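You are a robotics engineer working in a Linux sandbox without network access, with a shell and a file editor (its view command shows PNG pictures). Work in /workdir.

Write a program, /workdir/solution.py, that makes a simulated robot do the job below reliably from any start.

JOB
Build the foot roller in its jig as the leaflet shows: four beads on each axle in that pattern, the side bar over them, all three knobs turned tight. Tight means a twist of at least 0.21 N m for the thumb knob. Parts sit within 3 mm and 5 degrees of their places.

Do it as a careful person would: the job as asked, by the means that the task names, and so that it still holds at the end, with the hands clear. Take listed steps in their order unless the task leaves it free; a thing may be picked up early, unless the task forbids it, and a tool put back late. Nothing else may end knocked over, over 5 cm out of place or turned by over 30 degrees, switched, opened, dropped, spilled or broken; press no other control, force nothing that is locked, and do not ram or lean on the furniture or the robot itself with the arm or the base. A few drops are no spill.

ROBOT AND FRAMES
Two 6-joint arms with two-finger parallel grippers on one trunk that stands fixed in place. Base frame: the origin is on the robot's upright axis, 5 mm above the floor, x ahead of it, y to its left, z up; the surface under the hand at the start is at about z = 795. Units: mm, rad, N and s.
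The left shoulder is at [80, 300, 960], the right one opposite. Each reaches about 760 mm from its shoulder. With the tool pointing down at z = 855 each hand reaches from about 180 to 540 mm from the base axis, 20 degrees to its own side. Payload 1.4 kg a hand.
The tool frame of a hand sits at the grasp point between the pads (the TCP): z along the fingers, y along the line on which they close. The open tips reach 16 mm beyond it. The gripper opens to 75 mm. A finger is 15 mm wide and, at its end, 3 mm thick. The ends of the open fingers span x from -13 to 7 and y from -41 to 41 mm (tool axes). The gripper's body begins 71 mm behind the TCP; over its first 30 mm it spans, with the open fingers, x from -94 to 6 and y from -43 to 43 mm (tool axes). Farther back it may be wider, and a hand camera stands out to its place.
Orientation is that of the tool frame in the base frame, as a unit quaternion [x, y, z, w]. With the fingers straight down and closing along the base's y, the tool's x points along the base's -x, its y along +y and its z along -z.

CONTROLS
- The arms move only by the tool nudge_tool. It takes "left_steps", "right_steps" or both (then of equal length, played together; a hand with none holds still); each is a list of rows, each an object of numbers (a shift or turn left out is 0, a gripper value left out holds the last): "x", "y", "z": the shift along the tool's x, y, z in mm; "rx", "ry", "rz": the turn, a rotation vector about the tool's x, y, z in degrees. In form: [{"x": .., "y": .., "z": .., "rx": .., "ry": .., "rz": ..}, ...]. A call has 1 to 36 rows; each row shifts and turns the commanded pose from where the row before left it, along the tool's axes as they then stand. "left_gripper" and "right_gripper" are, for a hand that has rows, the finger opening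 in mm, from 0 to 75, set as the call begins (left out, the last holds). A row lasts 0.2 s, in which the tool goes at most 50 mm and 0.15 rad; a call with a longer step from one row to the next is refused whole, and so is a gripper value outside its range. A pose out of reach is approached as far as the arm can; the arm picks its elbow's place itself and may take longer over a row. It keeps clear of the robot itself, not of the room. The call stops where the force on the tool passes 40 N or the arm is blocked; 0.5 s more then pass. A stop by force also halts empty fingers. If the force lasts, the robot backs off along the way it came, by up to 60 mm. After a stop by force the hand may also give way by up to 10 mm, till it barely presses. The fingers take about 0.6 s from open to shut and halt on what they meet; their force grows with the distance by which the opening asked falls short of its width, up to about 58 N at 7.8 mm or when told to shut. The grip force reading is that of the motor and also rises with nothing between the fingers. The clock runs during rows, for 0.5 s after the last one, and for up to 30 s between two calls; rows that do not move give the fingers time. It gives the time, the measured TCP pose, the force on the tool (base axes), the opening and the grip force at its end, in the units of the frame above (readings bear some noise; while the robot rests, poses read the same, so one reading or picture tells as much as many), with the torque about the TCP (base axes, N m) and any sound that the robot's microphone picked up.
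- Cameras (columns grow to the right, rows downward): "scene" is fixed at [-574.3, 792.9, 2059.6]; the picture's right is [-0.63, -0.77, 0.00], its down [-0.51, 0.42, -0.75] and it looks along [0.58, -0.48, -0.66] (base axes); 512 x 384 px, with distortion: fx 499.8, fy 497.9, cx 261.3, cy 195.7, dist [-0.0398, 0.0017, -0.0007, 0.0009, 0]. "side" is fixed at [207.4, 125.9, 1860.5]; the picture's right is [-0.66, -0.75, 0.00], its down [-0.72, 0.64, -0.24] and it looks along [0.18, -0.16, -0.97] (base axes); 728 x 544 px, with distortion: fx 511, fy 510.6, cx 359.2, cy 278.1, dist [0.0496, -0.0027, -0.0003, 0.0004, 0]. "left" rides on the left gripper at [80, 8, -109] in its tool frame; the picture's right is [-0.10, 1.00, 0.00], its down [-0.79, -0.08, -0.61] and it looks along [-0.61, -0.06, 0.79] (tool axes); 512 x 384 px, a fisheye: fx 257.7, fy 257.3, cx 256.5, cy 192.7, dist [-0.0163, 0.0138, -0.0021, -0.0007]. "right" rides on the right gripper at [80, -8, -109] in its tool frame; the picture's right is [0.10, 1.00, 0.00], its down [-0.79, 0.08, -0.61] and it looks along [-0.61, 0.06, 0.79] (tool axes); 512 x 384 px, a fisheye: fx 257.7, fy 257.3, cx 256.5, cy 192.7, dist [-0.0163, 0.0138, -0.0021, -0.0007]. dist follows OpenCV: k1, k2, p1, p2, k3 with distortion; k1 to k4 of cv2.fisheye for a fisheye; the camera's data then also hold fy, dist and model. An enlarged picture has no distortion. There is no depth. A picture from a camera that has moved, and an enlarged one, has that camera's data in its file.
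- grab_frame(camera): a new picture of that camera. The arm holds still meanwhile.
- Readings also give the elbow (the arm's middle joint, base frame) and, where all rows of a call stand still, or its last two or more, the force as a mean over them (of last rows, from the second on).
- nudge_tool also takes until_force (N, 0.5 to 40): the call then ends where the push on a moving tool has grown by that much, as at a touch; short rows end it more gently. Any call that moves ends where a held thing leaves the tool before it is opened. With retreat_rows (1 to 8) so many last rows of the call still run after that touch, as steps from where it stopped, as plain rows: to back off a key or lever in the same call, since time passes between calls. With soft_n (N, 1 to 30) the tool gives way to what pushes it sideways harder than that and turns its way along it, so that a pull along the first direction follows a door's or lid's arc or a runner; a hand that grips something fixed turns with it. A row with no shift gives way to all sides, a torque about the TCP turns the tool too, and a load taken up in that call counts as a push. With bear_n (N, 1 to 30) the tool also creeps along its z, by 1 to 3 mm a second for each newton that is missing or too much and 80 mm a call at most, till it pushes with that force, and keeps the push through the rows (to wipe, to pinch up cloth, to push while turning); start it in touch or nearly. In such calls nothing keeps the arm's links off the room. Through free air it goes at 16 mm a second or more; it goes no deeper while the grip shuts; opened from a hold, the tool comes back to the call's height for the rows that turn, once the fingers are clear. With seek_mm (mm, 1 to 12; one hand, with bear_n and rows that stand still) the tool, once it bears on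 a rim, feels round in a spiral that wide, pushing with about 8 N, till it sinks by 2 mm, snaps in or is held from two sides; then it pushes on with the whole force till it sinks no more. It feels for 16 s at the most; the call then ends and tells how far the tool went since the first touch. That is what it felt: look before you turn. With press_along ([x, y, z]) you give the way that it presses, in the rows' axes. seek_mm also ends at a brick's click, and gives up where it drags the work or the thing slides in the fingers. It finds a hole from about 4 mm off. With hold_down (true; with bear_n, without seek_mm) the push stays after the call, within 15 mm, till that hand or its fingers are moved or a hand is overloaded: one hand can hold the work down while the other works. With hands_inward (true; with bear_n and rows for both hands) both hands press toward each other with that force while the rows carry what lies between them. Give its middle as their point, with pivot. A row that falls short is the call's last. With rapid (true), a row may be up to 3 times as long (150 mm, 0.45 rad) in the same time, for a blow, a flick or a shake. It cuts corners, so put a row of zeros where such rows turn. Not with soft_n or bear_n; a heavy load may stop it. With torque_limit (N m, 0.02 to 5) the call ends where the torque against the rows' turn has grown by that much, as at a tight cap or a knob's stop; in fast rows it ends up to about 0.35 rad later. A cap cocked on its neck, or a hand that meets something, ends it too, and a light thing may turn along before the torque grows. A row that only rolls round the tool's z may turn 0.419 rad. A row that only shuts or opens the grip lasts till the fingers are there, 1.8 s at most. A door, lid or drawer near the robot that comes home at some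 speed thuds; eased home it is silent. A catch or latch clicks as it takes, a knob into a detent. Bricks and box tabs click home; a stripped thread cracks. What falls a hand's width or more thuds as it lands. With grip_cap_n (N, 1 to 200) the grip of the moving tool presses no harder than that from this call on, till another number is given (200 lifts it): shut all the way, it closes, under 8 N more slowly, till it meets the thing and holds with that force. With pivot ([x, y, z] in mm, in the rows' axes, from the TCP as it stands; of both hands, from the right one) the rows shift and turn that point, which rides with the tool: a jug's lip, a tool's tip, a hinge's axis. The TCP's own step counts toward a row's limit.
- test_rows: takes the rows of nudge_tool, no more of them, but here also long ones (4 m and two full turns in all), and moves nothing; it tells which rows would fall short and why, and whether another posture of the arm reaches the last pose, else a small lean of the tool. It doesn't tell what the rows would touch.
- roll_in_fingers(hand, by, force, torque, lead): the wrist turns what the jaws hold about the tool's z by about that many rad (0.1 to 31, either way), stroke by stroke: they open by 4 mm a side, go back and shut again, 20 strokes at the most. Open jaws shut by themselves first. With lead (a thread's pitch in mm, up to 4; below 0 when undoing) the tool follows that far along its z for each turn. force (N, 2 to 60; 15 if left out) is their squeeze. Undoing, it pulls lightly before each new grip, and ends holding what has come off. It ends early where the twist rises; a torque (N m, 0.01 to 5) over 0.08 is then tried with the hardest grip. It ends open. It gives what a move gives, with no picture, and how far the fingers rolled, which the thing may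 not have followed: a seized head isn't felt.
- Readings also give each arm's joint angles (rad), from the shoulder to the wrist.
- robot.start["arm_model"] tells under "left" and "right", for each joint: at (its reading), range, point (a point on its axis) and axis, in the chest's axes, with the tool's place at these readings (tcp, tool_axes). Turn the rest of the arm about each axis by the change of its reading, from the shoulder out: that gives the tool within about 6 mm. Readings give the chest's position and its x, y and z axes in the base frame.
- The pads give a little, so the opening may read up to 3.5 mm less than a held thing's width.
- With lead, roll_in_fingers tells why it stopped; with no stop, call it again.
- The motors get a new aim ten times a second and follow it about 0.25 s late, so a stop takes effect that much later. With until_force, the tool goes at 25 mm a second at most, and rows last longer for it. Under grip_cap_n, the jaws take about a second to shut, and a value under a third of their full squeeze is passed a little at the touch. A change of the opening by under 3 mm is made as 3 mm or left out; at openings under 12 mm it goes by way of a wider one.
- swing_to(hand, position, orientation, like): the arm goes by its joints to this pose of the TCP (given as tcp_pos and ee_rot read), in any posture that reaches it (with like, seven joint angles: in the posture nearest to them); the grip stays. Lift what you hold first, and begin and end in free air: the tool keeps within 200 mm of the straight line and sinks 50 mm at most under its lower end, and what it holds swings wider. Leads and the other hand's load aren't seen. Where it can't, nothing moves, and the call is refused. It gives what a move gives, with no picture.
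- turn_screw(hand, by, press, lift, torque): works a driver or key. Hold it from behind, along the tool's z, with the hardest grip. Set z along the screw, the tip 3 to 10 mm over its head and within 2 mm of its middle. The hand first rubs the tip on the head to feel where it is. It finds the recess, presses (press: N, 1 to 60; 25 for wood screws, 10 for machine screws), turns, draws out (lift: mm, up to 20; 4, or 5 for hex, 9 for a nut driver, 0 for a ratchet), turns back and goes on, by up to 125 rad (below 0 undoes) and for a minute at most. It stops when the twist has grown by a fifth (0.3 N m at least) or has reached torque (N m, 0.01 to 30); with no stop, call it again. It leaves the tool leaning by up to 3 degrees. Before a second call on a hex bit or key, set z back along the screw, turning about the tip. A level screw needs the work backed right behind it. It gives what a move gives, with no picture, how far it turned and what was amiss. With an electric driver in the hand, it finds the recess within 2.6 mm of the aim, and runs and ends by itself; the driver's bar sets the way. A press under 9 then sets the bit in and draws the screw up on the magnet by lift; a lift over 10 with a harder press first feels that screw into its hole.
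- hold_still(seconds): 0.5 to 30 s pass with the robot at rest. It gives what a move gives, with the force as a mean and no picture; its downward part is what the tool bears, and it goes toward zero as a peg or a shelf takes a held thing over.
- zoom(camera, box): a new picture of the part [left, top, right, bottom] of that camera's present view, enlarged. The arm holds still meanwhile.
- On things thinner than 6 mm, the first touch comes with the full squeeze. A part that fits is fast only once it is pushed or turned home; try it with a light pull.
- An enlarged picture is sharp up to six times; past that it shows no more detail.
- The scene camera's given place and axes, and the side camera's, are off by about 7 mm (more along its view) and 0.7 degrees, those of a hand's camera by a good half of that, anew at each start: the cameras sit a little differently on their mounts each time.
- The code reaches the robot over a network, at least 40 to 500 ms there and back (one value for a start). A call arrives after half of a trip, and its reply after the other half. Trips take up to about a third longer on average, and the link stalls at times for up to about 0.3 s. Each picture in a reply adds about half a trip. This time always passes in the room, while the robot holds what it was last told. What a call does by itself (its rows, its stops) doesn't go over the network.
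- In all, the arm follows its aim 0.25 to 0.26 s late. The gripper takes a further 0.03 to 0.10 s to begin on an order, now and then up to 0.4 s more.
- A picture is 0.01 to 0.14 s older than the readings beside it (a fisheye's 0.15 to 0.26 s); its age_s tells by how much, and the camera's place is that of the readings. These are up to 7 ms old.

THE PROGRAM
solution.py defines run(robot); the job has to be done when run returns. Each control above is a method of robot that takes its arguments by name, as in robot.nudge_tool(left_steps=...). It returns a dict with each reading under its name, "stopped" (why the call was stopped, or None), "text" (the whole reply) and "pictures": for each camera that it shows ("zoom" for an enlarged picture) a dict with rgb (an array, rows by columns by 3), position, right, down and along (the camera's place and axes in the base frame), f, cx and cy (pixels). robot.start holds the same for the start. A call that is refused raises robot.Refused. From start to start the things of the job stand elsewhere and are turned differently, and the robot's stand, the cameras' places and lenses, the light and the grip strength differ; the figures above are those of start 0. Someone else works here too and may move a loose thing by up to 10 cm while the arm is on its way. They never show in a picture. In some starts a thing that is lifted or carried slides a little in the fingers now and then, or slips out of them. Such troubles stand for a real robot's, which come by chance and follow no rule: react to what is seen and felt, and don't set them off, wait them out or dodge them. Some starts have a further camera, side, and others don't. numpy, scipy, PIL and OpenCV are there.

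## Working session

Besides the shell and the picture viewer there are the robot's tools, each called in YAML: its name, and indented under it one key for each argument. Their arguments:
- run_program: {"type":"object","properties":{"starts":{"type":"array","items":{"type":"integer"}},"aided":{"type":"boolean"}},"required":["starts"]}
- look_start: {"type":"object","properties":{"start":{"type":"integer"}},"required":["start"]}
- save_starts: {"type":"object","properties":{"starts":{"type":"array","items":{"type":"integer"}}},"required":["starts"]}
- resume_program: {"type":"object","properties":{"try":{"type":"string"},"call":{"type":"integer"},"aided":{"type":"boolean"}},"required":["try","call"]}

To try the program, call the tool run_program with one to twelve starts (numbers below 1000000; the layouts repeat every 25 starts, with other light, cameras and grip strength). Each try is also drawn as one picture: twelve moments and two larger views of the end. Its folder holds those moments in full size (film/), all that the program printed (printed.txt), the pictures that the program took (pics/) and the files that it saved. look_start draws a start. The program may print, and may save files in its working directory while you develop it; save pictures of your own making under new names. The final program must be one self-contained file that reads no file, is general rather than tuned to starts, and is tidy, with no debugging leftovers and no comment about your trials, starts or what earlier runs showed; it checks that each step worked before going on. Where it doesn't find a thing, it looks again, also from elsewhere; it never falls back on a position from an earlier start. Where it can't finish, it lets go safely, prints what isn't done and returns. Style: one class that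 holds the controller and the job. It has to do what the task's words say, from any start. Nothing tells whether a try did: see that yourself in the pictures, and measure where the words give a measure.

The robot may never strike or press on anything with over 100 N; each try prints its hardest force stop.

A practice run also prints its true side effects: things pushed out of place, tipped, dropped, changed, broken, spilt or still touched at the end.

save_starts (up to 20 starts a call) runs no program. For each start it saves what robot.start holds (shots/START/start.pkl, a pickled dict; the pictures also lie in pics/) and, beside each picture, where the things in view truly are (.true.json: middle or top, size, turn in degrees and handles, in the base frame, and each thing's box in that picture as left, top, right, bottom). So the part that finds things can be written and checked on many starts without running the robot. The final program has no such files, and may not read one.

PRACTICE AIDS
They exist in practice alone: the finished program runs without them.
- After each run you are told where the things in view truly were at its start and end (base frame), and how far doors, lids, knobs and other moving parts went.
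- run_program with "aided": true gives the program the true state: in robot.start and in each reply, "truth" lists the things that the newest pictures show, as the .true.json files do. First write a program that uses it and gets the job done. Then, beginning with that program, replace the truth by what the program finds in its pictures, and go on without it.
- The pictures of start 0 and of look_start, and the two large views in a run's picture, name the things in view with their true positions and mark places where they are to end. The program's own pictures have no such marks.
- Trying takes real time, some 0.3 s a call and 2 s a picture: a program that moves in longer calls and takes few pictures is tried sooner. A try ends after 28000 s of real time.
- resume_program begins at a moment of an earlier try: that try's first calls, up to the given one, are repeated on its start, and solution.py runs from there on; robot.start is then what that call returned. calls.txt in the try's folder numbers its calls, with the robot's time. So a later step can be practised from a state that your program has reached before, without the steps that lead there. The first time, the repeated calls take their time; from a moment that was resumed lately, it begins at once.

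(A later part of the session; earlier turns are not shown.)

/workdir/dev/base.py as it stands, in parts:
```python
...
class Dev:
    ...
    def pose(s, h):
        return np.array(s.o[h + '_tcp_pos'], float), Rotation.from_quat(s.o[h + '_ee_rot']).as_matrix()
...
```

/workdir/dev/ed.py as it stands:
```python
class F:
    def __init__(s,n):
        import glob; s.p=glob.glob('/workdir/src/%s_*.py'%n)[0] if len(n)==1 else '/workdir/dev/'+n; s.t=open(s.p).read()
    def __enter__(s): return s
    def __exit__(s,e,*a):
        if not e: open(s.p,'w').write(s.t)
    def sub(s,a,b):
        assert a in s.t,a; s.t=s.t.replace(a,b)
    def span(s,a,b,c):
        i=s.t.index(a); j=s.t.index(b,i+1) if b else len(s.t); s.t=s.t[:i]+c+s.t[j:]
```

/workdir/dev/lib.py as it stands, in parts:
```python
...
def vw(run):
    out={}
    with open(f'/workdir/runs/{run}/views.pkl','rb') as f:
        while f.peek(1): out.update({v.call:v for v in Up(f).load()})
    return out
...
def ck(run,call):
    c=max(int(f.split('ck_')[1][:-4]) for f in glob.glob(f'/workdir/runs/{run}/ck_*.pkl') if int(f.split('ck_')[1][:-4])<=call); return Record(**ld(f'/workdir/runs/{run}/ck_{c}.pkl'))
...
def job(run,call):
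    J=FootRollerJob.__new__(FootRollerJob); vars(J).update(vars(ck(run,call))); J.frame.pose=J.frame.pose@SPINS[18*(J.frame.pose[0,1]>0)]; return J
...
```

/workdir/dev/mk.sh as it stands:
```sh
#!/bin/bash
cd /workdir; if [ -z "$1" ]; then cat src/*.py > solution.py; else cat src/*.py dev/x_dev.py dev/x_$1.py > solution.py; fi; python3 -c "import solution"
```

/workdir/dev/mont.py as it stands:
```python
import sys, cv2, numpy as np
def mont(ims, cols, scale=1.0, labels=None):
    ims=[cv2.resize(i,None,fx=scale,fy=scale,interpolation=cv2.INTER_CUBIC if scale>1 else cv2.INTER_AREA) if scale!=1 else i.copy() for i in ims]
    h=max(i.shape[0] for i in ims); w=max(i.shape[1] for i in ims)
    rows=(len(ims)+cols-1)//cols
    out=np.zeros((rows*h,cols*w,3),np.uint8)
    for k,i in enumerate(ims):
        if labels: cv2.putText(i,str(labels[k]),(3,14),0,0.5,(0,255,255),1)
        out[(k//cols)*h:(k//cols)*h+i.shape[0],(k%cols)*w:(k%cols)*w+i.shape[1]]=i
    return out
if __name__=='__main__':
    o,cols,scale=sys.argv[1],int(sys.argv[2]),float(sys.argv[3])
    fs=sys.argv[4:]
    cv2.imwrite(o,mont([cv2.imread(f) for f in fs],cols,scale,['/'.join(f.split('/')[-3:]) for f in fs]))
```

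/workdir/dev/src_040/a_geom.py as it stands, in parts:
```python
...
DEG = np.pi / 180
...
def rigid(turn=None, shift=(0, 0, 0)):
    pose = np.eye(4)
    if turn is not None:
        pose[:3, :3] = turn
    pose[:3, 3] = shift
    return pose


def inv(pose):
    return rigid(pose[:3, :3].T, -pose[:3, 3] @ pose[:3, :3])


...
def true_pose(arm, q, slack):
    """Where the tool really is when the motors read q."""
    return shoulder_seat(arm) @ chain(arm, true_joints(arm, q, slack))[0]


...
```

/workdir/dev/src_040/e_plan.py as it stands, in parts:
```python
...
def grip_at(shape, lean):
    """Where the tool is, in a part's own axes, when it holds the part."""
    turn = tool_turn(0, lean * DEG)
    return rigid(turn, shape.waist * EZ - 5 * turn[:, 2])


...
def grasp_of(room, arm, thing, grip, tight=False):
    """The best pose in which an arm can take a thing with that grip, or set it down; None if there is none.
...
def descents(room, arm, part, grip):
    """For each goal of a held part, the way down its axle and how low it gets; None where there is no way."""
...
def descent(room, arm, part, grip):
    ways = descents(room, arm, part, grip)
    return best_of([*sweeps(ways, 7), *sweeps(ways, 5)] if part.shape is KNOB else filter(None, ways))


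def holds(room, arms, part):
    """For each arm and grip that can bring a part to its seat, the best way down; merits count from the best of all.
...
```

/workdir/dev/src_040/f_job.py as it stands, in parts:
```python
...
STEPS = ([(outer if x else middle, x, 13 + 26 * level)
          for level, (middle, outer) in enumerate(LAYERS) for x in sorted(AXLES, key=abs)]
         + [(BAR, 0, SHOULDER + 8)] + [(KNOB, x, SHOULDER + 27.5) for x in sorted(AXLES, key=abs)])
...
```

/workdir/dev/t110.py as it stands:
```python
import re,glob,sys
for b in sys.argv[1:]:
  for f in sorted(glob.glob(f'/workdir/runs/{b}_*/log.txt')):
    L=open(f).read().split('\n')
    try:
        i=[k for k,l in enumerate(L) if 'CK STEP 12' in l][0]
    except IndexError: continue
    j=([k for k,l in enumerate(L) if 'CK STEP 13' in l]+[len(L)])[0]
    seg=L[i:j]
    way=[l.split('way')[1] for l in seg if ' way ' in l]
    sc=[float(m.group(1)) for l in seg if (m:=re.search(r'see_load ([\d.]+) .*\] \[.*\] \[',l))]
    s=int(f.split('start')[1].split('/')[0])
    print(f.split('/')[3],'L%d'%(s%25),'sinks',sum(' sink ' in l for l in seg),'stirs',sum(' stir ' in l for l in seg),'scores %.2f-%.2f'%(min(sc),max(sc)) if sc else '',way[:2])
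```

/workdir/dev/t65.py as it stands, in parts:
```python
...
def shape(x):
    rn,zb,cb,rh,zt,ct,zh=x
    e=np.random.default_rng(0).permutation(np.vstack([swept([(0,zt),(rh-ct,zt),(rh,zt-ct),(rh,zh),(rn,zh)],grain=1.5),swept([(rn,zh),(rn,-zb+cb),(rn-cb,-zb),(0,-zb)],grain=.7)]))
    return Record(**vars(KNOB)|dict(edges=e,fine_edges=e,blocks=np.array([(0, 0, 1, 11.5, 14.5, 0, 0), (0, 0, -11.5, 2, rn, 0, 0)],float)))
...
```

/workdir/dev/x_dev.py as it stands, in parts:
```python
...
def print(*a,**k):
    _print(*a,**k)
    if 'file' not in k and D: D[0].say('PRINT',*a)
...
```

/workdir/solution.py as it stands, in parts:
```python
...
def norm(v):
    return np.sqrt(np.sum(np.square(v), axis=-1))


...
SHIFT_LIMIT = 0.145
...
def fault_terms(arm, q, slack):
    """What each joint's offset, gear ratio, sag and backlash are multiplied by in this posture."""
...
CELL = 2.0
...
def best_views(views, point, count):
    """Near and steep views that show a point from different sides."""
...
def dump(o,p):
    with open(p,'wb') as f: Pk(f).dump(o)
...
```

```bash
cd /workdir; cp -r src dev/src_040; grep -n "TEXT\|STOP\|PRINT" runs/040*/log.txt | grep -v "are tight" | cut -c1-220 | head -50; python dev/t110.py 040; awk '/CK STEP 11/,0' runs/040_start158/log.txt | cut -c1-260 | head -70
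```

```text
runs/040_start158/log.txt:134:[351 766] STOP stopped in row 9 (right hand): the held thing left the tool; the commanded pose is now the measured one
runs/040_start158/log.txt:135:[351 766] TEXT stopped in row 9 (right hand): the held thing left the tool; the commanded pose is now the measured one
runs/040_start158/log.txt:137:[352 767] PRINT Looking again, as the knobbly bead left the fingers.
runs/040_start158/log.txt:191:[574 1262] STOP stopped in row 9 (left hand): the held thing left the tool; the commanded pose is now the measured one
runs/040_start158/log.txt:192:[574 1262] TEXT stopped in row 9 (left hand): the held thing left the tool; the commanded pose is now the measured one
runs/040_start158/log.txt:194:[575 1263] PRINT Looking again, as the grooved bead left the fingers.
runs/040_start158/log.txt:195:[576 1272] TEXT heard: thud, thud, thud
runs/040_start158/log.txt:199:[679 1506] PRINT Looking again, as the grooved bead isn't where it was seen.
runs/040_start158/log.txt:203:[785 1750] PRINT Looking again, as the grooved bead isn't where it was seen.
runs/040_start158/log.txt:207:[892 1996] PRINT Looking again, as the grooved bead isn't where it was seen.
runs/040_start158/log.txt:211:[999 2244] PRINT Looking again, as the grooved bead isn't where it was seen.
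runs/040_start158/log.txt:215:[1101 2486] PRINT Looking again, as the grooved bead isn't where it was seen.
runs/040_start158/log.txt:219:[1210 2736] PRINT Looking again, as the grooved bead isn't where it was seen.
runs/040_start158/log.txt:224:[1327 3001] PRINT Looking again, as the fingers missed the grooved bead.
runs/040_start158/log.txt:226:[1429 3209] PRINT Stopping, as the grooved bead could not be put in its place. Not yet built in: grooved bead, side bar, thumb knob, thumb knob, thumb knob.
runs/040_start161/log.txt:70:[206 451] PRINT Looking again, as the knobbly bead isn't where it was seen.
runs/040_start163/log.txt:118:[311 616] STOP stopped in row 10 (right hand): the held thing left the tool; the commanded pose is now the measured one
runs/040_start163/log.txt:119:[311 616] TEXT stopped in row 10 (right hand): the held thing left the tool; the commanded pose is now the measured one
runs/040_start163/log.txt:121:[312 616] PRINT Looking again, as the knobbly bead left the fingers.
runs/040_start169/log.txt:122:[330 710] STOP stopped in row 10 (right hand): the held thing left the tool; the commanded pose is now the measured one
runs/040_start169/log.txt:123:[330 710] TEXT stopped in row 10 (right hand): the held thing left the tool; the commanded pose is now the measured one
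runs/040_start169/log.txt:125:[331 711] PRINT Looking again, as the knobbly bead left the fingers.
runs/040_start171/log.txt:187:[458 926] STOP stopped in row 24 (left hand): the held thing left the tool; the commanded pose is now the measured one
runs/040_start171/log.txt:188:[458 926] TEXT stopped in row 24 (left hand): the held thing left the tool; the commanded pose is now the measured one
runs/040_start171/log.txt:189:[459 927] PRINT Looking again, as the grooved bead left the fingers.
runs/040_start172/log.txt:328:[853 1856] PRINT Looking again, as the thumb knob lies too far askew in the fingers.
040_start150 L0 sinks 1 stirs 1 scores 0.41-0.48 [' lean 40 head -88 2 eye [ 209. -101.  243.]']
040_start154 L4 sinks 1 stirs 0 scores 0.49-0.51 [' lean 39 head 83 2 eye [233.  25. 177.]']
040_start157 L7 sinks 1 stirs 0 scores 0.44-0.47 [' lean 50 head 87 2 eye [256. -42. 179.]']
040_start160 L10 sinks 1 stirs 0 scores 0.44-0.48 [' lean 50 head -90 2 eye [250. -66. 176.]']
040_start161 L11 sinks 1 stirs 1 scores 0.44-0.52 [' lean 50 head 91 2 eye [268.  29. 261.]']
040_start163 L13 sinks 1 stirs 0 scores 0.41-0.48 [' lean 39 head -87 2 eye [ 196. -104.  243.]']
040_start167 L17 sinks 1 stirs 0 scores 0.49-0.56 [' lean 39 head 88 2 eye [218.  -6. 180.]']
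040_start169 L19 sinks 1 stirs 0 scores 0.41-0.59 [' lean 13 head 84 2 eye [134. -66. 186.]']
040_start171 L21 sinks 1 stirs 0 scores 0.49-0.56 [' lean 40 head 85 2 eye [230.  46. 178.]']
040_start172 L22 sinks 1 stirs 0 scores 0.49-0.55 [' lean 46 head 95 2 eye [207. 112. 260.]']
040_start173 L23 sinks 1 stirs 1 scores 0.53-0.56 [' lean 63 head -86 2 eye [378. -69. 242.]']
[563 1229] CK STEP 11 grooved bead t=2223
[563 1229] take left g(232,-99,20 t30) lean 45 head -160 merit 7.9
[572 1258]   settle True 3 [0.5 0.5 -0.2 | -0.2 0.7 -1.2]
[574 1262] STOP stopped in row 9 (left hand): the held thing left the tool; the commanded pose is now the measured one
[574 1262] TEXT stopped in row 9 (left hand): the held thing left the tool; the commanded pose is now the measured one
[575 1263]   fit@568 take 0.68 [-0.5 0.5 -0.7 | -0.4 -1.7 0.0]
[575 1263] PRINT Looking again, as the grooved bead left the fingers.
[576 1272] TEXT heard: thud, thud, thud
[674 1467] parts B(335,-14,24 t0)/0.64 T(406,-141,19 t0)/0.49 T(498,78,18 t13)/0.49 T(221,-174,15 t91)/0.38 g(253,315,18 t85)/0.20
[674 1467] take left g(253,315,18 t85) lean 55 head -24 merit 9.5
[679 1506]   fit@679 take 0.31 [-0.0 -0.0 0.1 | -1.5 -3.6 -0.2]
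[679 1506] PRINT Looking again, as the grooved bead isn't where it was seen.
[782 1714] parts B(335,-14,24 t0)/0.66 T(407,-141,19 t0)/0.48 T(499,78,18 t12)/0.45 T(221,-174,15 t90)/0.40 g(341,-334,18 t65)/0.23
[782 1714] take right g(341,-334,18 t65) lean 35 head 77 merit 10.3
[785 1750]   fit@785 take 0.14 [-0.7 0.1 -0.4 | -4.4 3.8 0.3]
[785 1750] PRINT Looking again, as the grooved bead isn't where it was seen.
[889 1961] parts B(335,-14,24 t0)/0.66 T(498,79,20 t0)/0.48 T(406,-141,18 t0)/0.47 T(221,-174,15 t90)/0.38 g(306,314,18 t105)/0.21
[889 1961] take left g(306,314,18 t105) lean 60 head -17 merit 10.4
[892 1996]   fit@892 take 0.22 [0.0 -0.1 -0.2 | -1.0 15.5 0.2]
[892 1996] PRINT Looking again, as the grooved bead isn't where it was seen.
[996 2205] parts B(335,-14,24 t0)/0.63 T(499,78,19 t0)/0.47 T(406,-141,20 t0)/0.46 T(221,-174,15 t90)/0.42 g(418,-102,38 t70)/0.25
[996 2205] take right g(418,-102,38 t70) lean 90 head -95 merit -1.9
[999 2244]   fit@999 take 0.23 [0.1 -0.0 0.0 | 1.5 -0.4 -0.1]
[999 2244] PRINT Looking again, as the grooved bead isn't where it was seen.
[1098 2450] parts B(335,-14,25 t0)/0.67 T(407,-142,19 t0)/0.46 T(499,78,18 t18)/0.42 T(222,-175,16 t89)/0.37 g(226,-146,26 t93)/0.24
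[1098 2450] take right g(226,-146,26 t93) lean 70 head -10 merit -5.9
[1101 2486]   fit@1101 take 0.12 [0.0 -0.0 -0.2 | -1.0 -1.5 -0.1]
[1101 2486] PRINT Looking again, as the grooved bead isn't where it was seen.
[1207 2698] parts B(335,-14,24 t0)/0.64 T(498,79,19 t0)/0.49 T(407,-142,18 t8)/0.45 T(222,-174,15 t93)/0.40 g(359,-333,19 t68)/0.23
[1207 2698] take right g(359,-333,19 t68) lean 40 head 146 merit 4.3
[1210 2736]   fit@1210 take 0.18 [-0.5 -0.1 0.3 | -2.3 5.6 0.0]
[1210 2736] PRINT Looking again, as the grooved bead isn't where it was seen.
[1316 2951] parts B(335,-14,24 t0)/0.66 T(407,-141,19 t0)/0.50 T(499,78,18 t0)/0.45 T(221,-174,14 t90)/0.42 g(605,119,24 t36)/0.19
[1316 2951] take left g(605,119,24 t36) lean 65 head -1 merit 8.6
[1324 2995]   settle True 4 [-0.1 0.2 0.1 | 0.3 0.2 1.0]
[1327 3001]   fit@1319 take 0.39 [-0.3 0.5 0.3 | 3.3 -0.5 -0.2]
[1327 3001] PRINT Looking again, as the fingers missed the grooved bead.
[1429 3209] parts B(335,-14,24 t0)/0.65 T(499,78,18 t0)/0.47 T(406,-142,19 t0)/0.41 T(221,-174,15 t90)/0.40 g(416,77,40 t67)/0.28
[1429 3209] PRINT Stopping, as the grooved bead could not be put in its place. Not yet built in: grooved bead, side bar, thumb knob, thumb knob, thumb knob.
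[1429 3209] END t=4324
```

```bash
cd /workdir; cat > dev/t114.py <<'E'
import re,glob,math
for f in sorted(glob.glob('/workdir/runs/0[234]*/log.txt')):
    L=open(f).read().split('\n'); last=None
    for i,l in enumerate(L):
        if '] take ' in l: last=l; li=i
        if 'STOP' in l and 'held thing' in l and last:
            m=re.search(r'(\w)\((-?\d+),(-?\d+),(-?\d+) t(\d+)\) lean (\d+)',last)
            if not m: continue
            k,x,y,z,t,lean=m.groups()
            pv=[q for q in L[:i] if '] parts' in q]; nx=[q for q in L[i:] if '] parts' in q]
            P=lambda s:[(a,int(b),int(c),int(e)) for a,b,c,d,e in re.findall(r'(\w)\((-?\d+),(-?\d+),(-?\d+) t(\d+)\)',s)]
            old=[p for p in (P(pv[-1]) if pv else []) if math.hypot(p[1]-int(x),p[2]-int(y))>5]
            new=[p for p in (P(nx[0]) if nx else []) if p[0]==k and all(math.hypot(p[1]-o[1],p[2]-o[2])>6 for o in old)]
            c0=int(last[1:].split()[0]); c1=int(l[1:].split()[0])
            print(f.split('/')[3],k,'tilt',t,'lean',lean,'carried' if any(' gap ' in q for q in L[li:i]) else 'lift',[(round(math.hypot(p[1]-int(x),p[2]-int(y))),p[3]) for p in new])
E
python dev/t114.py; sed -n 322,338p runs/040_start172/log.txt | cut -c1-200; awk '/CK STEP 12/,/CK STEP 13/' runs/040_start169/log.txt | cut -c1-200 | head -20
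```

```text
023_start1 g tilt 0 lean 35 carried [(420, 11)]
023_start12 k tilt 0 lean 45 lift [(6, 0)]
023_start12 k tilt 0 lean 40 lift [(9, 37)]
023_start23 s tilt 0 lean 50 carried [(67, 0)]
023_start23 T tilt 0 lean 50 carried [(509, 145)]
023_start6 k tilt 0 lean 30 lift [(1, 0)]
023_start8 k tilt 18 lean 45 carried []
028_start39 g tilt 32 lean 45 carried [(55, 0)]
028_start39 g tilt 0 lean 15 lift [(0, 0)]
028_start42 T tilt 0 lean 30 lift [(1, 0)]
028_start43 g tilt 0 lean 15 carried [(121, 0)]
028_start45 g tilt 0 lean 40 carried [(96, 0)]
029_start27 k tilt 0 lean 45 lift [(1, 0)]
029_start31 B tilt 0 lean 35 lift [(2, 0)]
029_start32 k tilt 0 lean 40 carried [(214, 0)]
029_start32 k tilt 28 lean 55 lift [(32, 87)]
031_start52 B tilt 0 lean 45 lift [(2, 0)]
031_start55 g tilt 22 lean 35 carried [(73, 0)]
031_start58 T tilt 40 lean 0 lift [(239, 108)]
031_start66 g tilt 29 lean 55 lift [(197, 33)]
032_start77 g tilt 0 lean 35 lift [(2, 0)]
032_start77 k tilt 0 lean 30 carried [(73, 0)]
032_start80 g tilt 0 lean 45 carried [(160, 0)]
032_start94 k tilt 0 lean 35 lift [(4, 0)]
032_start94 B tilt 0 lean 30 carried [(218, 0)]
033_start81 k tilt 0 lean 40 lift [(73, 0)]
036_start117 T tilt 0 lean 40 lift [(1, 0)]
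036_start122 k tilt 0 lean 45 lift [(2, 0)]
036_start122 T tilt 0 lean 40 lift [(18, 67)]
037_start101 k tilt 0 lean 30 lift [(2, 0)]
037_start101 B tilt 0 lean 45 lift [(1, 0)]
040_start158 k tilt 19 lean 30 lift [(3, 22)]
040_start158 g tilt 30 lean 45 lift [(415, 85)]
040_start163 k tilt 0 lean 30 lift [(82, 0)]
040_start169 k tilt 0 lean 30 lift [(1, 0)]
040_start171 g tilt 20 lean 35 carried [(201, 0)]
[842 1832] CK STEP 15 thumb knob t=4019
[842 1832] take right T(250,234,19 t0) lean 50 head 78 merit 10.2
[850 1851]   settle True 2 [-0.1 0.4 0.5 | 0.1 0.2 -0.9]
[853 1856]   fit@853 see_load 0.67 [1.1 -2.1 -0.0 | -0.5 0.1 0.5]
[853 1856]   fit@847 take 0.77 [0.1 0.2 -0.0 | -1.5 1.9 1.3]
[853 1856]  gap 28.5 load [-0.75  0.04 -0.66  3.04  0.59  7.8 ]
[853 1856] PRINT Looking again, as the thumb knob lies too far askew in the fingers.
[853 1856] set_down T(250,234,19 t0)
[856 1862]   settle True 0 [0.1 -0.1 -0.1 | 1.6 0.8 0.4]
[857 1864]   sink 3.3 [-1.0, -2.8, 2.4]
[866 1887]  way lean 19 head 30 1 eye [323. 281. 250.]
[868 1895]  way lean 45 head -20 1 eye [334. -40. 239.]
[870 1895]   fit@869 height_of 0.11 [0.1 -0.1 0.0 | -0.1 0.1 2.5] [ 60.1   0.1 136. ] [-0.7  0.4  0.4  0.5 -0.2 -1.1]
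[978 2114] parts T(254,232,18 t0)/0.58
[978 2114] take right T(254,232,18 t0) lean 50 head 75 merit 10.2
[987 2158]   settle True 2 [0.0 -0.2 0.3 | 0.2 0.8 -0.1]
[990 2163]   fit@990 see_load 0.61 [-0.6 -1.9 0.3 | -0.3 1.2 0.2]
[604 1314] CK STEP 12 side bar t=2291
[604 1314] take right B(359,-153,25 t0) lean 15 head 84 merit 11.1
[611 1341]   settle True 1 [-0.3 0.4 0.0 | -0.3 -0.6 -1.3]
[614 1346]   fit@614 see_load 0.74 [2.0 -0.3 -0.5 | -0.5 0.2 -6.6]
[614 1346]   fit@609 take 0.77 [-0.0 -0.1 -0.1 | 0.8 0.6 0.5]
[614 1346]  gap 54.4 load [0.1 2.2 0.5 | -0.1 -0.8 5.6]
[618 1361]  way lean 13 head 84 2 eye [134. -66. 186.]
[621 1362]   fit@620 see_load 0.59 [0.9 0.4 -0.5 | 0.3 -0.9 -5.1] [ -2.    3.8 142.3] [ 0.2  0.1 -2.1  0.3 -0.9 -2. ]
[626 1373]   settle True 5 [-0.0 0.2 -0.0 | -0.5 -0.6 -0.3]
[628 1373]   fit@627 see_load 0.51 [0.3 0.5 -0.5 | -0.7 0.5 0.7] [ -0.2   1.2 142.4] [ 0.1  0.1 -2.1 -0.2 -0.4 -0. ]
[630 1382]   settle True 2 [0.3 -0.1 0.2 | 0.2 0.4 0.3]
[632 1382]   fit@631 see_load 0.50 [-0.2 0.4 -0.5 | -0.3 0.1 -0.1] [  0.3   0.2 142.2] [ 0.1  0.2 -2.1 -0.5 -0.3  0. ]
[632 1382]   settle True 0 [0.1 -0.2 0.3 | -0.1 0.4 0.2]
[633 1391]   sink 15.6 [-1.5, -1.0, -0.3]
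[635 1391]   fit@634 see_load 0.41 [-0.0 0.2 0.0 | 0.3 -0.3 0.1] [ -0.2   0.9 126.8] [-0.2  0.2 -2.1 -0.3  1.   1.9]
[640 1402]   fit@639 height_of 0.61 [0.0 -0.1 -0.0 | -0.3 -0.3 -0.6] [ -0.3   0.2 113.4] [-0.2  0.2 -2.1  0.9 -0.6 -0.2]
[640 1402] CK STEP 13 thumb knob t=2415
```

```bash
cd /workdir/dev; export OMP_NUM_THREADS=1; cat > t115.py <<'E'
from lib import *
J=job('040_start172',842); shape,x,z=STEPS[15]; F=ck('040_start172',842).frame.pose; part=Record(shape=shape,pose=F@rigid(shift=(x,0,z))); print(part.pose[:3,3])
room=J.room()
for arm in J.arms:
    print(arm.name,[(l,(round(w.merit,1),round(w.sweep/DEG)) if (w:=descent(room,arm,part,grip_at(shape,l))) else None) for l in (30,35,40,42,45,47,48,49,50,51,52,53,55,57,60)])
ways=holds(room,J.arms,part)
for w in ways:
    g=grasp_of(J.room(without=J.things[0]),w.arm,J.things[0],w.grip); print(w.arm.name,round(np.arccos(-w.grip[2,2])/DEG),round(w.merit,1),g and round(g.merit,1))
V=vw('040_start172')
for c in (853,990):
    v=V[c]; a=J.arms[1]; L=inv(true_pose(a,v.joints,v.slack))@v.fits[0].pose
    print(c,[i for i,w in enumerate(descents(room,a,part,inv(L))) if w])
print([i for i,w in enumerate(descents(room,a,part,grip_at(shape,50))) if w])
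E
python t115.py | sed 's/np.float64//g'
```

```text
[452.54 126.05 157.22]
left [(30, ((28.4), 70)), (35, ((28.7), 70)), (40, ((29.0), 70)), (42, ((29.0), 70)), (45, ((28.8), 70)), (47, ((28.3), 70)), (48, ((28.3), 70)), (49, ((28.4), 70)), (50, ((28.4), 70)), (51, ((28.1), 70)), (52, ((27.7), 70)), (53, ((27.4), 70)), (55, ((27.1), 70)), (57, ((27.0), 70)), (60, ((26.4), 70))]
right [(30, None), (35, None), (40, None), (42, ((19.8), 50)), (45, ((28.6), 70)), (47, ((29.2), 70)), (48, ((29.5), 70)), (49, ((29.7), 70)), (50, ((29.8), 70)), (51, ((29.8), 70)), (52, ((29.7), 70)), (53, ((28.9), 70)), (55, ((27.3), 70)), (57, ((27.9), 70)), (60, ((27.3), 70))]
left 15 -2.4 11.5
left 30 -1.3 10.9
left 35 -1.1 10.8
left 40 -0.7 10.7
left 45 -1.0 10.6
left 50 -1.4 10.4
left 55 -2.7 10.3
left 60 -3.4 2.1
left 65 -3.8 None
right 45 -1.2 10.2
right 50 0.0 10.2
right 55 -2.5 10.2
right 60 -2.4 2.1
853 [12, 13, 14, 15, 16]
990 [8, 9, 10, 11, 12, 13, 14, 15, 16]
[1, 2, 3, 4, 5, 6, 7, 8, 9]
```

```bash
cd /workdir; export OMP_NUM_THREADS=1; dev/mk.sh; wc solution.py; awk 'length>122{print FILENAME":"NR": "length}' solution.py; grep -n -i "open(\|pickle\|truth\|debug\|trial\|earlier\|TODO\|import os\|time\.\|/workdir" solution.py; python - <<'E'
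import ast,re,collections
src=open('solution.py').read(); t=ast.parse(src)
names=collections.Counter(re.findall(r'[A-Za-z_]\w*',src))
print('unused',[n.name for n in ast.walk(t) if isinstance(n,(ast.FunctionDef,ast.ClassDef)) and names[n.name]<2],
 [x.id for n in t.body if isinstance(n,ast.Assign) for x in ast.walk(n.targets[0]) if isinstance(x,ast.Name) and names[x.id]<2])
print('classes',[n.name for n in ast.walk(t) if isinstance(n,ast.ClassDef)])
for f in ast.walk(t):
    if isinstance(f,ast.FunctionDef):
        st={x.id for x in ast.walk(f) if isinstance(x,ast.Name) and isinstance(x.ctx,ast.Store)}|{a.arg for a in f.args.args}
        ld={x.id for x in ast.walk(f) if isinstance(x,ast.Name) and isinstance(x.ctx,ast.Load)}
        if st-ld-{'_','self'}: print(f.name,st-ld-{'_','self'})
E
cat src/d_find.py
```

```text
 1790 11736 92407 solution.py
solution.py:212: 123
solution.py:663: 123
solution.py:901: 125
solution.py:980: 125
solution.py:1190: 123
solution.py:1496: 123
330:    trials = [Record(**vars(arm) | dict(faults=arm.faults + nudge.reshape(6, 6))) for nudge in nudges]
331:    camera, *nudged = (true_pose(each, view.joints, view.slack) @ camera_seat(each) for each in [arm] + trials)
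unused ['run', '__init__'] []
classes ['FootRollerJob']


# ---------------------------------------------------------------- finding things

CELL = 2.0
GROUND = np.stack(np.meshgrid(np.arange(160, 800, CELL), np.arange(-640, 640, CELL), 0, indexing="ij"), -1)[:, :, 0]


def plan_view(view, height, image):
    """An image of a view spread out over the ground at a height, and how far each cell of it can be trusted."""
    coarse = cv2.resize(GROUND + np.multiply.outer(height, EZ), None, fx=0.25, fy=0.25)
    sight = view.pose[:3, 3] - coarse
    trust = np.maximum(unit(sight)[..., 2] - 0.4, 1e-4) ** 1.5 * 400 / norm(sight)
    fine = cv2.resize(np.dstack([project(view, coarse), trust]).astype(np.float32), None, fx=4, fy=4)
    return sample(image, fine[..., :2]), fine[..., 2] * sample(view.open, fine[..., :2])


def plan(views, height):
    """The tones of a level plane, blended from all views; NaN where none shows it."""
    tones, trust = map(np.array, zip(*(plan_view(view, height, view.tones) for view in views)))
    return np.einsum("nijk,nij->ijk", tones, trust) / np.where(trust.any(axis=0), trust.sum(axis=0), np.nan)[..., None]


def dark_spots(views, height, radius):
    """How much darker than its surroundings a disc at that height is, over the ground."""
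    total, weight = 0, 0.1
    disc = cv2.getStructuringElement(cv2.MORPH_ELLIPSE, (int(3 * radius / CELL) | 1,) * 2)
    for view in views:
        tones, trust = plan_view(view, height, view.tones)
        trust = cv2.erode(trust, np.ones((int(radius) | 1,) * 2))
        light = cv2.GaussianBlur(tones[..., 0], (0, 0), 0.3 * radius / CELL)
        total += trust * np.sqrt(np.clip(cv2.morphologyEx(light, cv2.MORPH_BLACKHAT, disc), 0, 0.5))
        weight += trust
    return cv2.GaussianBlur(total / weight, (0, 0), 0.3 * radius / CELL)


def peaks(chart, count, apart):
    """The cells of the highest local maxima."""
    cells = np.argwhere((chart == ndimage.maximum_filter(chart, int(2 * apart / CELL))) & (chart > 0.05))
    return [tuple(cell) for cell in cells[np.argsort(-chart[tuple(cells.T)])[:count]]]


def best_views(views, point, count):
    """Near and steep views that show a point from different sides."""
    showing = [view for view in views if sample(view.open, project(view, point + 8 * np.eye(3))).all()]
    sights = np.reshape([view.pose[:3, 3] - point for view in showing], (-1, 3))
    costs, chosen = norm(sights) ** 2 / np.maximum(sights[:, 2], 20), []
    for _ in showing[:count]:
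        best = costs.argmin()
        chosen.append(showing[best])
        costs *= 1 + np.exp(-(norm(unit(sights) - unit(sights[best])) / 0.4) ** 2)
        costs[best] = np.inf
    return chosen


def leanings(angles, count):
    """Turns that tip the vertical by each angle toward so many sides."""
    sides = [rot(EZ * 2 * np.pi * i / count)[:, 0] for i in range(count)]
    return [rot(side * angle * DEG) for angle in angles for side in (sides if angle % 180 else sides[:1])]


def tones_within(thing, views):
    ring = apply(thing.pose, [0.27 * thing.shape.width * turn[:, 2] + 4 * EZ for turn in leanings([90], 12)])
    tones = [np.median(sample(view.tones, project(view, ring)), axis=0) for view in views]
    return np.median(tones or [np.zeros(3)], axis=0)


def bead_kind(thing, views):
    _, redness, yellowness = tones_within(thing, views)
    return KNOBBLY if redness - yellowness > 0.8 else SMOOTH if redness > yellowness else GROOVED


def distinct(things):
    """The best of things that share a place."""
    kept = []
    for thing in sorted(things, key=lambda each: -each.merit):
        if all(thing_distance(other, thing.pose[:3, 3]) > 6 for other in kept):
            kept.append(thing)
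    return kept


def lying_at(shape, foot, tilts, count):
    """Poses in which a small part, tipped by each of the angles, rests on a point."""
    return [rigid(turn, foot - np.min(shape.skin @ turn[2]) * EZ) for turn in leanings(tilts, count)]


def find_bead(views, starts, others=()):
    near = best_views(views, starts[0][:3, 3], 6)
    bead = best_fit(GROOVED, starts, near[:4], [0.3] * 3 + [5] * 3, others=others)
    return best_fit(bead_kind(bead, near), [bead.pose], near, [0.3] * 3 + [4] * 3, (3, 2, 1.5, 1), others=others)


def find_knob(views, starts, others=()):
    near = best_views(views, starts[0][:3, 3], 6)
    knobs = [best_fit(KNOB, [start], near, [0.5] * 3 + [6] * 3, others=others) for start in starts]
    return max(knobs, key=lambda knob: knob.merit * (1 if knob.pose[2, 2] > 0.95 else 0.95))


def searched_ground(views, frame):
    """The cells on and round the board that enough views show."""
    shown = np.sum([plan_view(view, 20, view.open)[0] for view in views], axis=0) > 2
    return shown & (on_board(frame, GROUND + 230 * frame.pose[:3, 1]) > -270)


def floor_at(frame, points):
    return BOARD * (on_board(frame, points) > -6)


def find_small_parts(views, frame):
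    """Beads by their dark bores and knobs by their dark heads."""
    searched, heights, finds = searched_ground(views, frame), np.array([25, 30, 35]), []
    bores = np.array([dark_spots(views, height, 6.6) for height in heights])
    for cell in peaks(bores.max(axis=0) * searched, 30, 12):
        bore = GROUND[cell] + heights[bores[(..., *cell)].argmax()] * EZ
        finds.append(find_bead(views, [rigid(turn, bore - 12 * turn[:, 2]) for turn in leanings([0, 23], 6)]))
    for cell in peaks(np.maximum(dark_spots(views, 12, 14), dark_spots(views, 23, 14)) * searched, 14, 12):
        foot = GROUND[cell] + floor_at(frame, GROUND[cell]) * EZ
        finds.append(find_knob(views, lying_at(KNOB, foot, [0, 65, 100, 180], 6)))
    return finds


def find_strays(views, frame, known, shape):
    """Beads or knobs in any attitude, wherever the known things leave room or on top of them."""
    finder, tilts = (find_knob, [0, 30, 65, 100, 140, 180]) if shape is KNOB else (find_bead, [0, 35, 75, 105])
    searched, finds = searched_ground(views, frame), []
    for i, j in product(range(0, GROUND.shape[0], 32), range(0, GROUND.shape[1], 32)):
        tile = np.s_[i:i + 32:2, j:j + 32:2]
        feet = GROUND[tile][searched[tile]]
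        feet[:, 2] = floor_at(frame, feet)
        for lift in (8, 8, 8, np.inf):
            feet[np.min([thing_distance(thing, feet + 12 * EZ) for thing in known], axis=0) < 7, 2] += lift
        feet = feet[feet[:, 2] < np.inf]
        if len(feet) > 10:
            middle = feet.mean(axis=0)
            starts = comb(shape, lying_at(shape, middle, tilts, 7), feet - middle, best_views(views, middle + 20 * EZ, 5))
            if starts:
                finds.append(finder(views, starts, known))
    return finds


def rod_chart(views):
    """How much each cell of the ground looks like the foot of an upright axle."""
    total, weight = 0, 2
    for view in views:
        pixels = np.mgrid[:view.rgb.shape[1], :view.rgb.shape[0]].T
        up = unit(project(view, apply(view.pose, sight_lines(view, pixels)) + 0.01 * EZ) - pixels)
        along, across = (norm(sample(view.tones, pixels + way) - sample(view.tones, pixels - way)) ** 2
                         for way in (up, up[..., ::-1] * [1, -1]))
        upright = np.float32(np.maximum(across - 3 * along, 0) / (across + 0.004))
        edges, trust = zip(*(plan_view(view, height, upright) for height in range(40, 125, 12)))
        sight = (GROUND - view.pose[:3, 3]) * [1, 1, 0]
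        trust = (np.min(trust, axis=0) > 0) * (abs(norm(sight) - 280) < 200)
        aside = 6 * unit(np.cross(EZ, sight))
        sides = [sample(np.mean(edges, axis=0), (GROUND - GROUND[0, 0] + way)[..., 1::-1] / CELL) for way in (aside, -aside)]
        total += trust * np.minimum(*sides)
        weight += trust
    return total / weight


def slab_places(views, marks, count):
    """Likely poses of a wooden slab, by its outline against the board and by three marks in a row on it."""
    warmth = np.nan_to_num(plan(views, BOARD + 19)[..., 1:].sum(axis=2), nan=0.3)
    marks = cv2.dilate(marks, np.ones((3, 3)))
    patch = GROUND[:109, :109] - GROUND[54, 54]
    turns = [rot(EZ * yaw * DEG) for yaw in range(0, 180, 3)]
    charts = []
    for turn in turns:
        depth = thing_distance(Record(shape=BAR, pose=rigid(turn)), patch)
        inside, outside = depth < 0, (depth > 0) & (depth < 12)
        row = [np.roll(marks, np.round(x * turn[:2, 0] / CELL).astype(int), (0, 1)) for x in AXLES]
        charts.append(0.3 * cv2.filter2D(warmth, -1, inside / inside.sum() - outside / outside.sum())
                      + (np.min(row, axis=0) + np.mean(row, axis=0)) / 2 - cv2.filter2D(marks, -1, inside / inside.sum()))
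    best = np.argmax(charts, axis=0)
    return [rigid(turns[best[cell]], GROUND[cell]) for cell in peaks(np.max(charts, axis=0), count, 20)]


def find_frame(views):
    places = [place @ SPINS[18 * (place[0, 1] > 0)] for place in slab_places(views, rod_chart(views), 8)]
    frames = [best_fit(FRAME, [shifted(place, (BOARD + 16) * EZ)], best_views(views, place[:3, 3] + 80 * EZ, 8),
                       [0.01, 0.01, 0.1, 8, 8, 2]) for place in places]
    return max(frames, key=lambda frame: frame.score, default=None)


def find_bars(views):
    holes = np.maximum(dark_spots(views, BOARD + 16, 3.5), dark_spots(views, BOARD + 24, 3.5))
    starts = [rigid(shift=(x, 0, BOARD + z)) for x in (-7, 0, 7) for z in (8, 17)]
    return [best_fit(BAR, [place @ start for start in starts], best_views(views, place[:3, 3], 6),
                     [0.1] * 3 + [6] * 3, most=150) for place in slab_places(views, holes, 4)]


def levelled(thing):
    """The thing set exactly upright if it nearly is."""
    axis = thing.pose[:3, 2]
    if axis[2] > np.cos(7 * DEG):
        thing.pose = stepped(thing.pose, np.r_[np.cross(axis, EZ), 0, 0, 0])
    return thing


def plausible(thing, views, frame):
    """Whether a find rests on something, apart from the frame, and has a part's colour."""
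    lowest = apply(thing.pose, thing.shape.skin)[:, 2].min()
    near = best_views(views, thing.pose[:3, 3], 6)
    return (-7 < lowest < 38 and thing_distance(frame, thing.pose[:3, 3]) > 5
            and len(near) > 1 and tones_within(thing, near)[1] > -0.1)


def find_clutter(spots, frame, things):
    """Points on and under whatever else stands on the table."""
    spots = spots[(spots[:, 2] > 18) & (spots[:, 2] < 125) & (on_board(frame, spots) < 0) & (spots[:, 0] > 250)]
    spots = spots[np.min([thing_distance(thing, spots) for thing in things + [frame]], axis=0) > 10]
    spots = spots[np.sum(norm(spots[:, None] - spots) < 25, axis=1) >= 3]
    return np.vstack([spots * [1, 1, part] for part in (1.1, 0.8, 0.5, 0.25)])
```

```bash
cd /workdir; export OMP_NUM_THREADS=1; cp solution.py /tmp/before.py; awk 'length>120{print NR": "$0}' solution.py
```

```text
212:     return q + np.sum(arm.faults[:4] * fault_terms(arm, q, slack), axis=0) + shift / max(abs(shift).max() / SHIFT_LIMIT, 1)
458:     """The outline, and the relief that shows only in enlarged pictures, are each a shoulder's profile and its creases."""
573:     view.open = cv2.resize(np.pad(np.uint8(clear[1:-1, 1:-1]), 1), view.rgb.shape[1::-1], interpolation=cv2.INTER_NEAREST)
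595:         kept = np.intersect1d(kept, np.unique((pixels * norm(eye) / view.focal).round() @ [1, 1e4], return_index=True)[1])
663:             step = np.linalg.solve(weighted @ rows + prior, weighted @ misses - prior @ difference(found.pose, thing.pose))
882:             starts = comb(shape, lying_at(shape, middle, tilts, 7), feet - middle, best_views(views, middle + 20 * EZ, 5))
901:         sides = [sample(np.mean(edges, axis=0), (GROUND - GROUND[0, 0] + way)[..., 1::-1] / CELL) for way in (aside, -aside)]
919:                       + (np.min(row, axis=0) + np.mean(row, axis=0)) / 2 - cv2.filter2D(marks, -1, inside / inside.sum()))
980:     return min(least, np.min(body[:, 2] - floor_at(room.frame, body)) - 2, norm(tall[:, None] - links).min(initial=200) - 42)
1190:     """A posture from which an arm's camera sees a point from the side, past the other arm with its hand in these poses."""
1496:         found = best_fit(part.shape, [shifted(part.pose, z * EZ) for z in (0, 5)], views, [0.01, 0.01, 0.003, 0.5, 0.5, 4],
```

```bash
cd /workdir/dev; export OMP_NUM_THREADS=1; python - <<'E'
from ed import F
with F('a') as f:
    f.sub("    return q + np.sum(arm.faults[:4] * fault_terms(arm, q, slack), axis=0) + shift / max(abs(shift).max() / SHIFT_LIMIT, 1)",
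          "    return (q + np.sum(arm.faults[:4] * fault_terms(arm, q, slack), axis=0)\n            + shift / max(abs(shift).max() / SHIFT_LIMIT, 1))")
    f.sub("trials","variants")
with F('b') as f:
    f.sub("The outline, and the relief that shows only in enlarged pictures, are each a shoulder's profile and its creases.","The outline, and the relief that only enlarged pictures show, are each a shoulder's profile and creases.")
with F('c') as f:
    f.sub("view.rgb.shape[1::-1], interpolation=cv2.INTER_NEAREST)","view.rgb.shape[1::-1],\n                           interpolation=cv2.INTER_NEAREST)")
    f.sub("@ [1, 1e4], return_index=True)[1])","@ [1, 1e4],\n                                              return_index=True)[1])")
    f.sub("weighted @ rows + prior, weighted @ misses","weighted @ rows + prior,\n                                   weighted @ misses")
with F('d') as f:
    f.sub("feet - middle, best_views(","feet - middle,\n                          best_views(")
    f.sub("/ CELL) for way in (aside, -aside)]","/ CELL)\n                 for way in (aside, -aside)]")
    f.sub("axis=0)) / 2 - cv2.filter2D(marks","axis=0)) / 2\n                      - cv2.filter2D(marks")
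with F('e') as f:
    f.sub("body)) - 2, norm(tall","body)) - 2,\n               norm(tall")
    f.sub("A posture from which an arm's camera sees a point from the side, past the other arm with its hand in these poses.","A posture from which an arm's camera sees a point from the side, past the other hand in these poses.")
with F('f') as f:
    f.sub("views, [0.01, 0.01, 0.003, 0.5, 0.5, 4],\n                         (5, 4,","views,\n                         [0.01, 0.01, 0.003, 0.5, 0.5, 4], (5, 4,")
E
./mk.sh; cd ..; awk 'length>120{print NR": "$0}' solution.py; python - <<'E'
import ast,re
def d(p):
    s=re.sub(r'""".*?"""','""',open(p).read().replace('trials','variants'),flags=re.S); return ast.dump(ast.parse(s))
print('same logic:',d('/tmp/before.py')==d('solution.py'))
E
df -h /workdir | tail -1; tail -5 solution.py
```

```text
same logic: True
/dev/vda        252G   23G   59G  28% /
                    self.let_go()


def run(robot):
    FootRollerJob(robot).build()
```

```bash
cd /workdir && wc -l solution.py && python -c "import ast;ast.parse(open('solution.py').read());print('ok')" && grep -n "open(\|imwrite\|np.load\|pickle\|truth" solution.py | head; ls runs | tail -15; md5sum solution.py
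```

```text
1798 solution.py
ok
037_start133
038_start110
039_start110
040_start150
040_start154
040_start157
040_start158
040_start160
040_start161
040_start163
040_start167
040_start169
040_start171
040_start172
040_start173
51f0ddb92e7e5d7085a059596586db61  solution.py
```

```bash
cd /workdir && sed -n 1,140p solution.py
```

```text
"""Builds the foot roller in its jig: twelve beads, the side bar and three thumb knobs.

Lengths are in mm and angles in rad; poses are 4 x 4 matrices. Once the arms are calibrated,
heights count from the table top.
"""
from contextlib import suppress
from itertools import product
from types import SimpleNamespace as Record

import cv2
import numpy as np
from scipy import ndimage, sparse
from scipy.linalg import block_diag, eigvalsh
from scipy.spatial.transform import Rotation

DEG = np.pi / 180
EX, EY, EZ = np.eye(3)


# ---------------------------------------------------------------- poses

def norm(v):
    return np.sqrt(np.sum(np.square(v), axis=-1))


def unit(v):
    return v / (norm(v)[..., None] + 1e-12)


def bearing(v):
    return np.arctan2(v[1], v[0])


def angle_between(a, b):
    return np.arccos(np.clip(unit(a) @ unit(b), -1, 1))


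def rot(vector):
    return cv2.Rodrigues(np.asarray(vector, float))[0]


def rotvec(matrix):
    return Rotation.from_matrix(matrix).as_rotvec()


def skew(v):
    return np.cross(np.eye(3), np.asarray(v)[..., None, :])


def rigid(turn=None, shift=(0, 0, 0)):
    pose = np.eye(4)
    if turn is not None:
        pose[:3, :3] = turn
    pose[:3, 3] = shift
    return pose


def inv(pose):
    return rigid(pose[:3, :3].T, -pose[:3, 3] @ pose[:3, :3])


def apply(pose, points):
    return np.asarray(points, float) @ pose[:3, :3].T + pose[:3, 3]


def shifted(pose, shift):
    return rigid(pose[:3, :3], pose[:3, 3] + shift)


def stepped(pose, step):
    """The pose turned about its own origin by step[:3] and shifted by step[3:], in base axes."""
    return rigid(rot(step[:3]) @ pose[:3, :3], pose[:3, 3] + step[3:])


def moved(item, change):
    """A copy of a thing or a view, carried along by a change of pose."""
    return Record(**vars(item) | dict(pose=change @ item.pose))


def difference(pose, origin):
    """The step that leads from origin to pose."""
    return np.r_[rotvec(pose[:3, :3] @ origin[:3, :3].T), pose[:3, 3] - origin[:3, 3]]


def tool_turn(heading, lean):
    """Tool axes for fingers that lean out of the downward vertical toward a heading."""
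    return rot(EZ * heading) @ rot(-EY * lean) @ np.diag([-1.0, 1.0, -1.0])


# ---------------------------------------------------------------- arms

LINK_WEIGHTS = np.array([13.7, 9.8, 4.4, 9.8])
JOINT_STIFFNESS = np.array([80, 80, 80, 10, 10, 10]) * 1000.0
# Expected size of an arm's faults. Rows: joint offsets, gear ratios, sag per N m, backlash,
# the camera's seat (turn, shift), and the tilt of the shoulder's seat with the shift of the readings.
FAULT_SPREAD = np.array([[0.02, 0.02, 0.02, 0.05, 0.05, 0.05],
                         [0.003] * 6,
                         [1e-6, 0.002, 0.002, 0.008, 0.008, 1e-6],
                         [0.003, 0.002, 0.001, 0.001, 0.003, 0.003],
                         [0.006, 0.006, 0.006, 4, 4, 4],
                         [0.002, 0.002, 0.002, 25, 25, 25]])
# The most that a joint makes up for the shift of the readings, which tells as the arm straightens.
SHIFT_LIMIT = 0.145


def make_arm(start, name):
    """Link lengths, joint ranges and the camera's seat, out of the robot's own description."""
    model = start["arm_model"][name]
    points, ranges = np.array(model["point"]), np.array(model["range"])
    forearm, yaw_axis = points[4] - points[3], np.array(model["axis"][5])
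    wrist = points[5] + yaw_axis * (yaw_axis @ (points[4] - points[5]))
    arm = Record(
        name=name, side=np.sign(points[0][1]),
        base=np.r_[points[0][:2], points[1][2]] + np.round(start["chest position"], -1),
        lengths=(norm((points[1] - points[0])[:2]), norm(points[3] - points[1]), norm(forearm),
                 norm(wrist - points[4])),
        bend=model["at"][1] + model["at"][3] - np.arctan2(norm(forearm[:2]), forearm[2]),
        tip=np.array(model["tool_axes"]) @ (model["tcp"] - wrist),
        limits=np.array([[-2.5, 2.5], ranges[1], ranges[3], ranges[4], ranges[5] - np.pi / 2, ranges[6]]),
        faults=np.zeros((6, 6)), level=np.eye(4), slack=np.zeros(6), command=read_pose(start, name),
        gap=start[name + "_finger_gap"], load=None)
    arm.mount = inv(arm.command) @ camera_pose(start["pictures"][name])
    arm.joints = arm.aim = arm.home = solve_joints(arm, arm.command)
    arm.signs = np.sign(np.sum(np.delete(model["axis"], 2, axis=0) * chain(arm, arm.joints)[2], axis=1))
    return arm


def read_pose(reply, name):
    return rigid(Rotation.from_quat(reply[name + "_ee_rot"]).as_matrix(), reply[name + "_tcp_pos"])


def chain(arm, q):
    """The tool's pose, and a point and the direction of each joint's axis."""
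    reach, upper, fore, link = arm.lengths
    yaw = rot(EZ * q[0])
    shoulder = arm.base + reach * yaw[:, 0]
    elbow = shoulder + upper * (yaw @ rot(EY * q[1]))[:, 2]
    knuckle = elbow + fore * (yaw @ rot(EY * (q[1] + q[2] - arm.bend)))[:, 2]
    pitch = yaw @ rot(EY * (q[1] + q[2] + q[3]))
    wrist = knuckle + link * pitch[:, 2]
```

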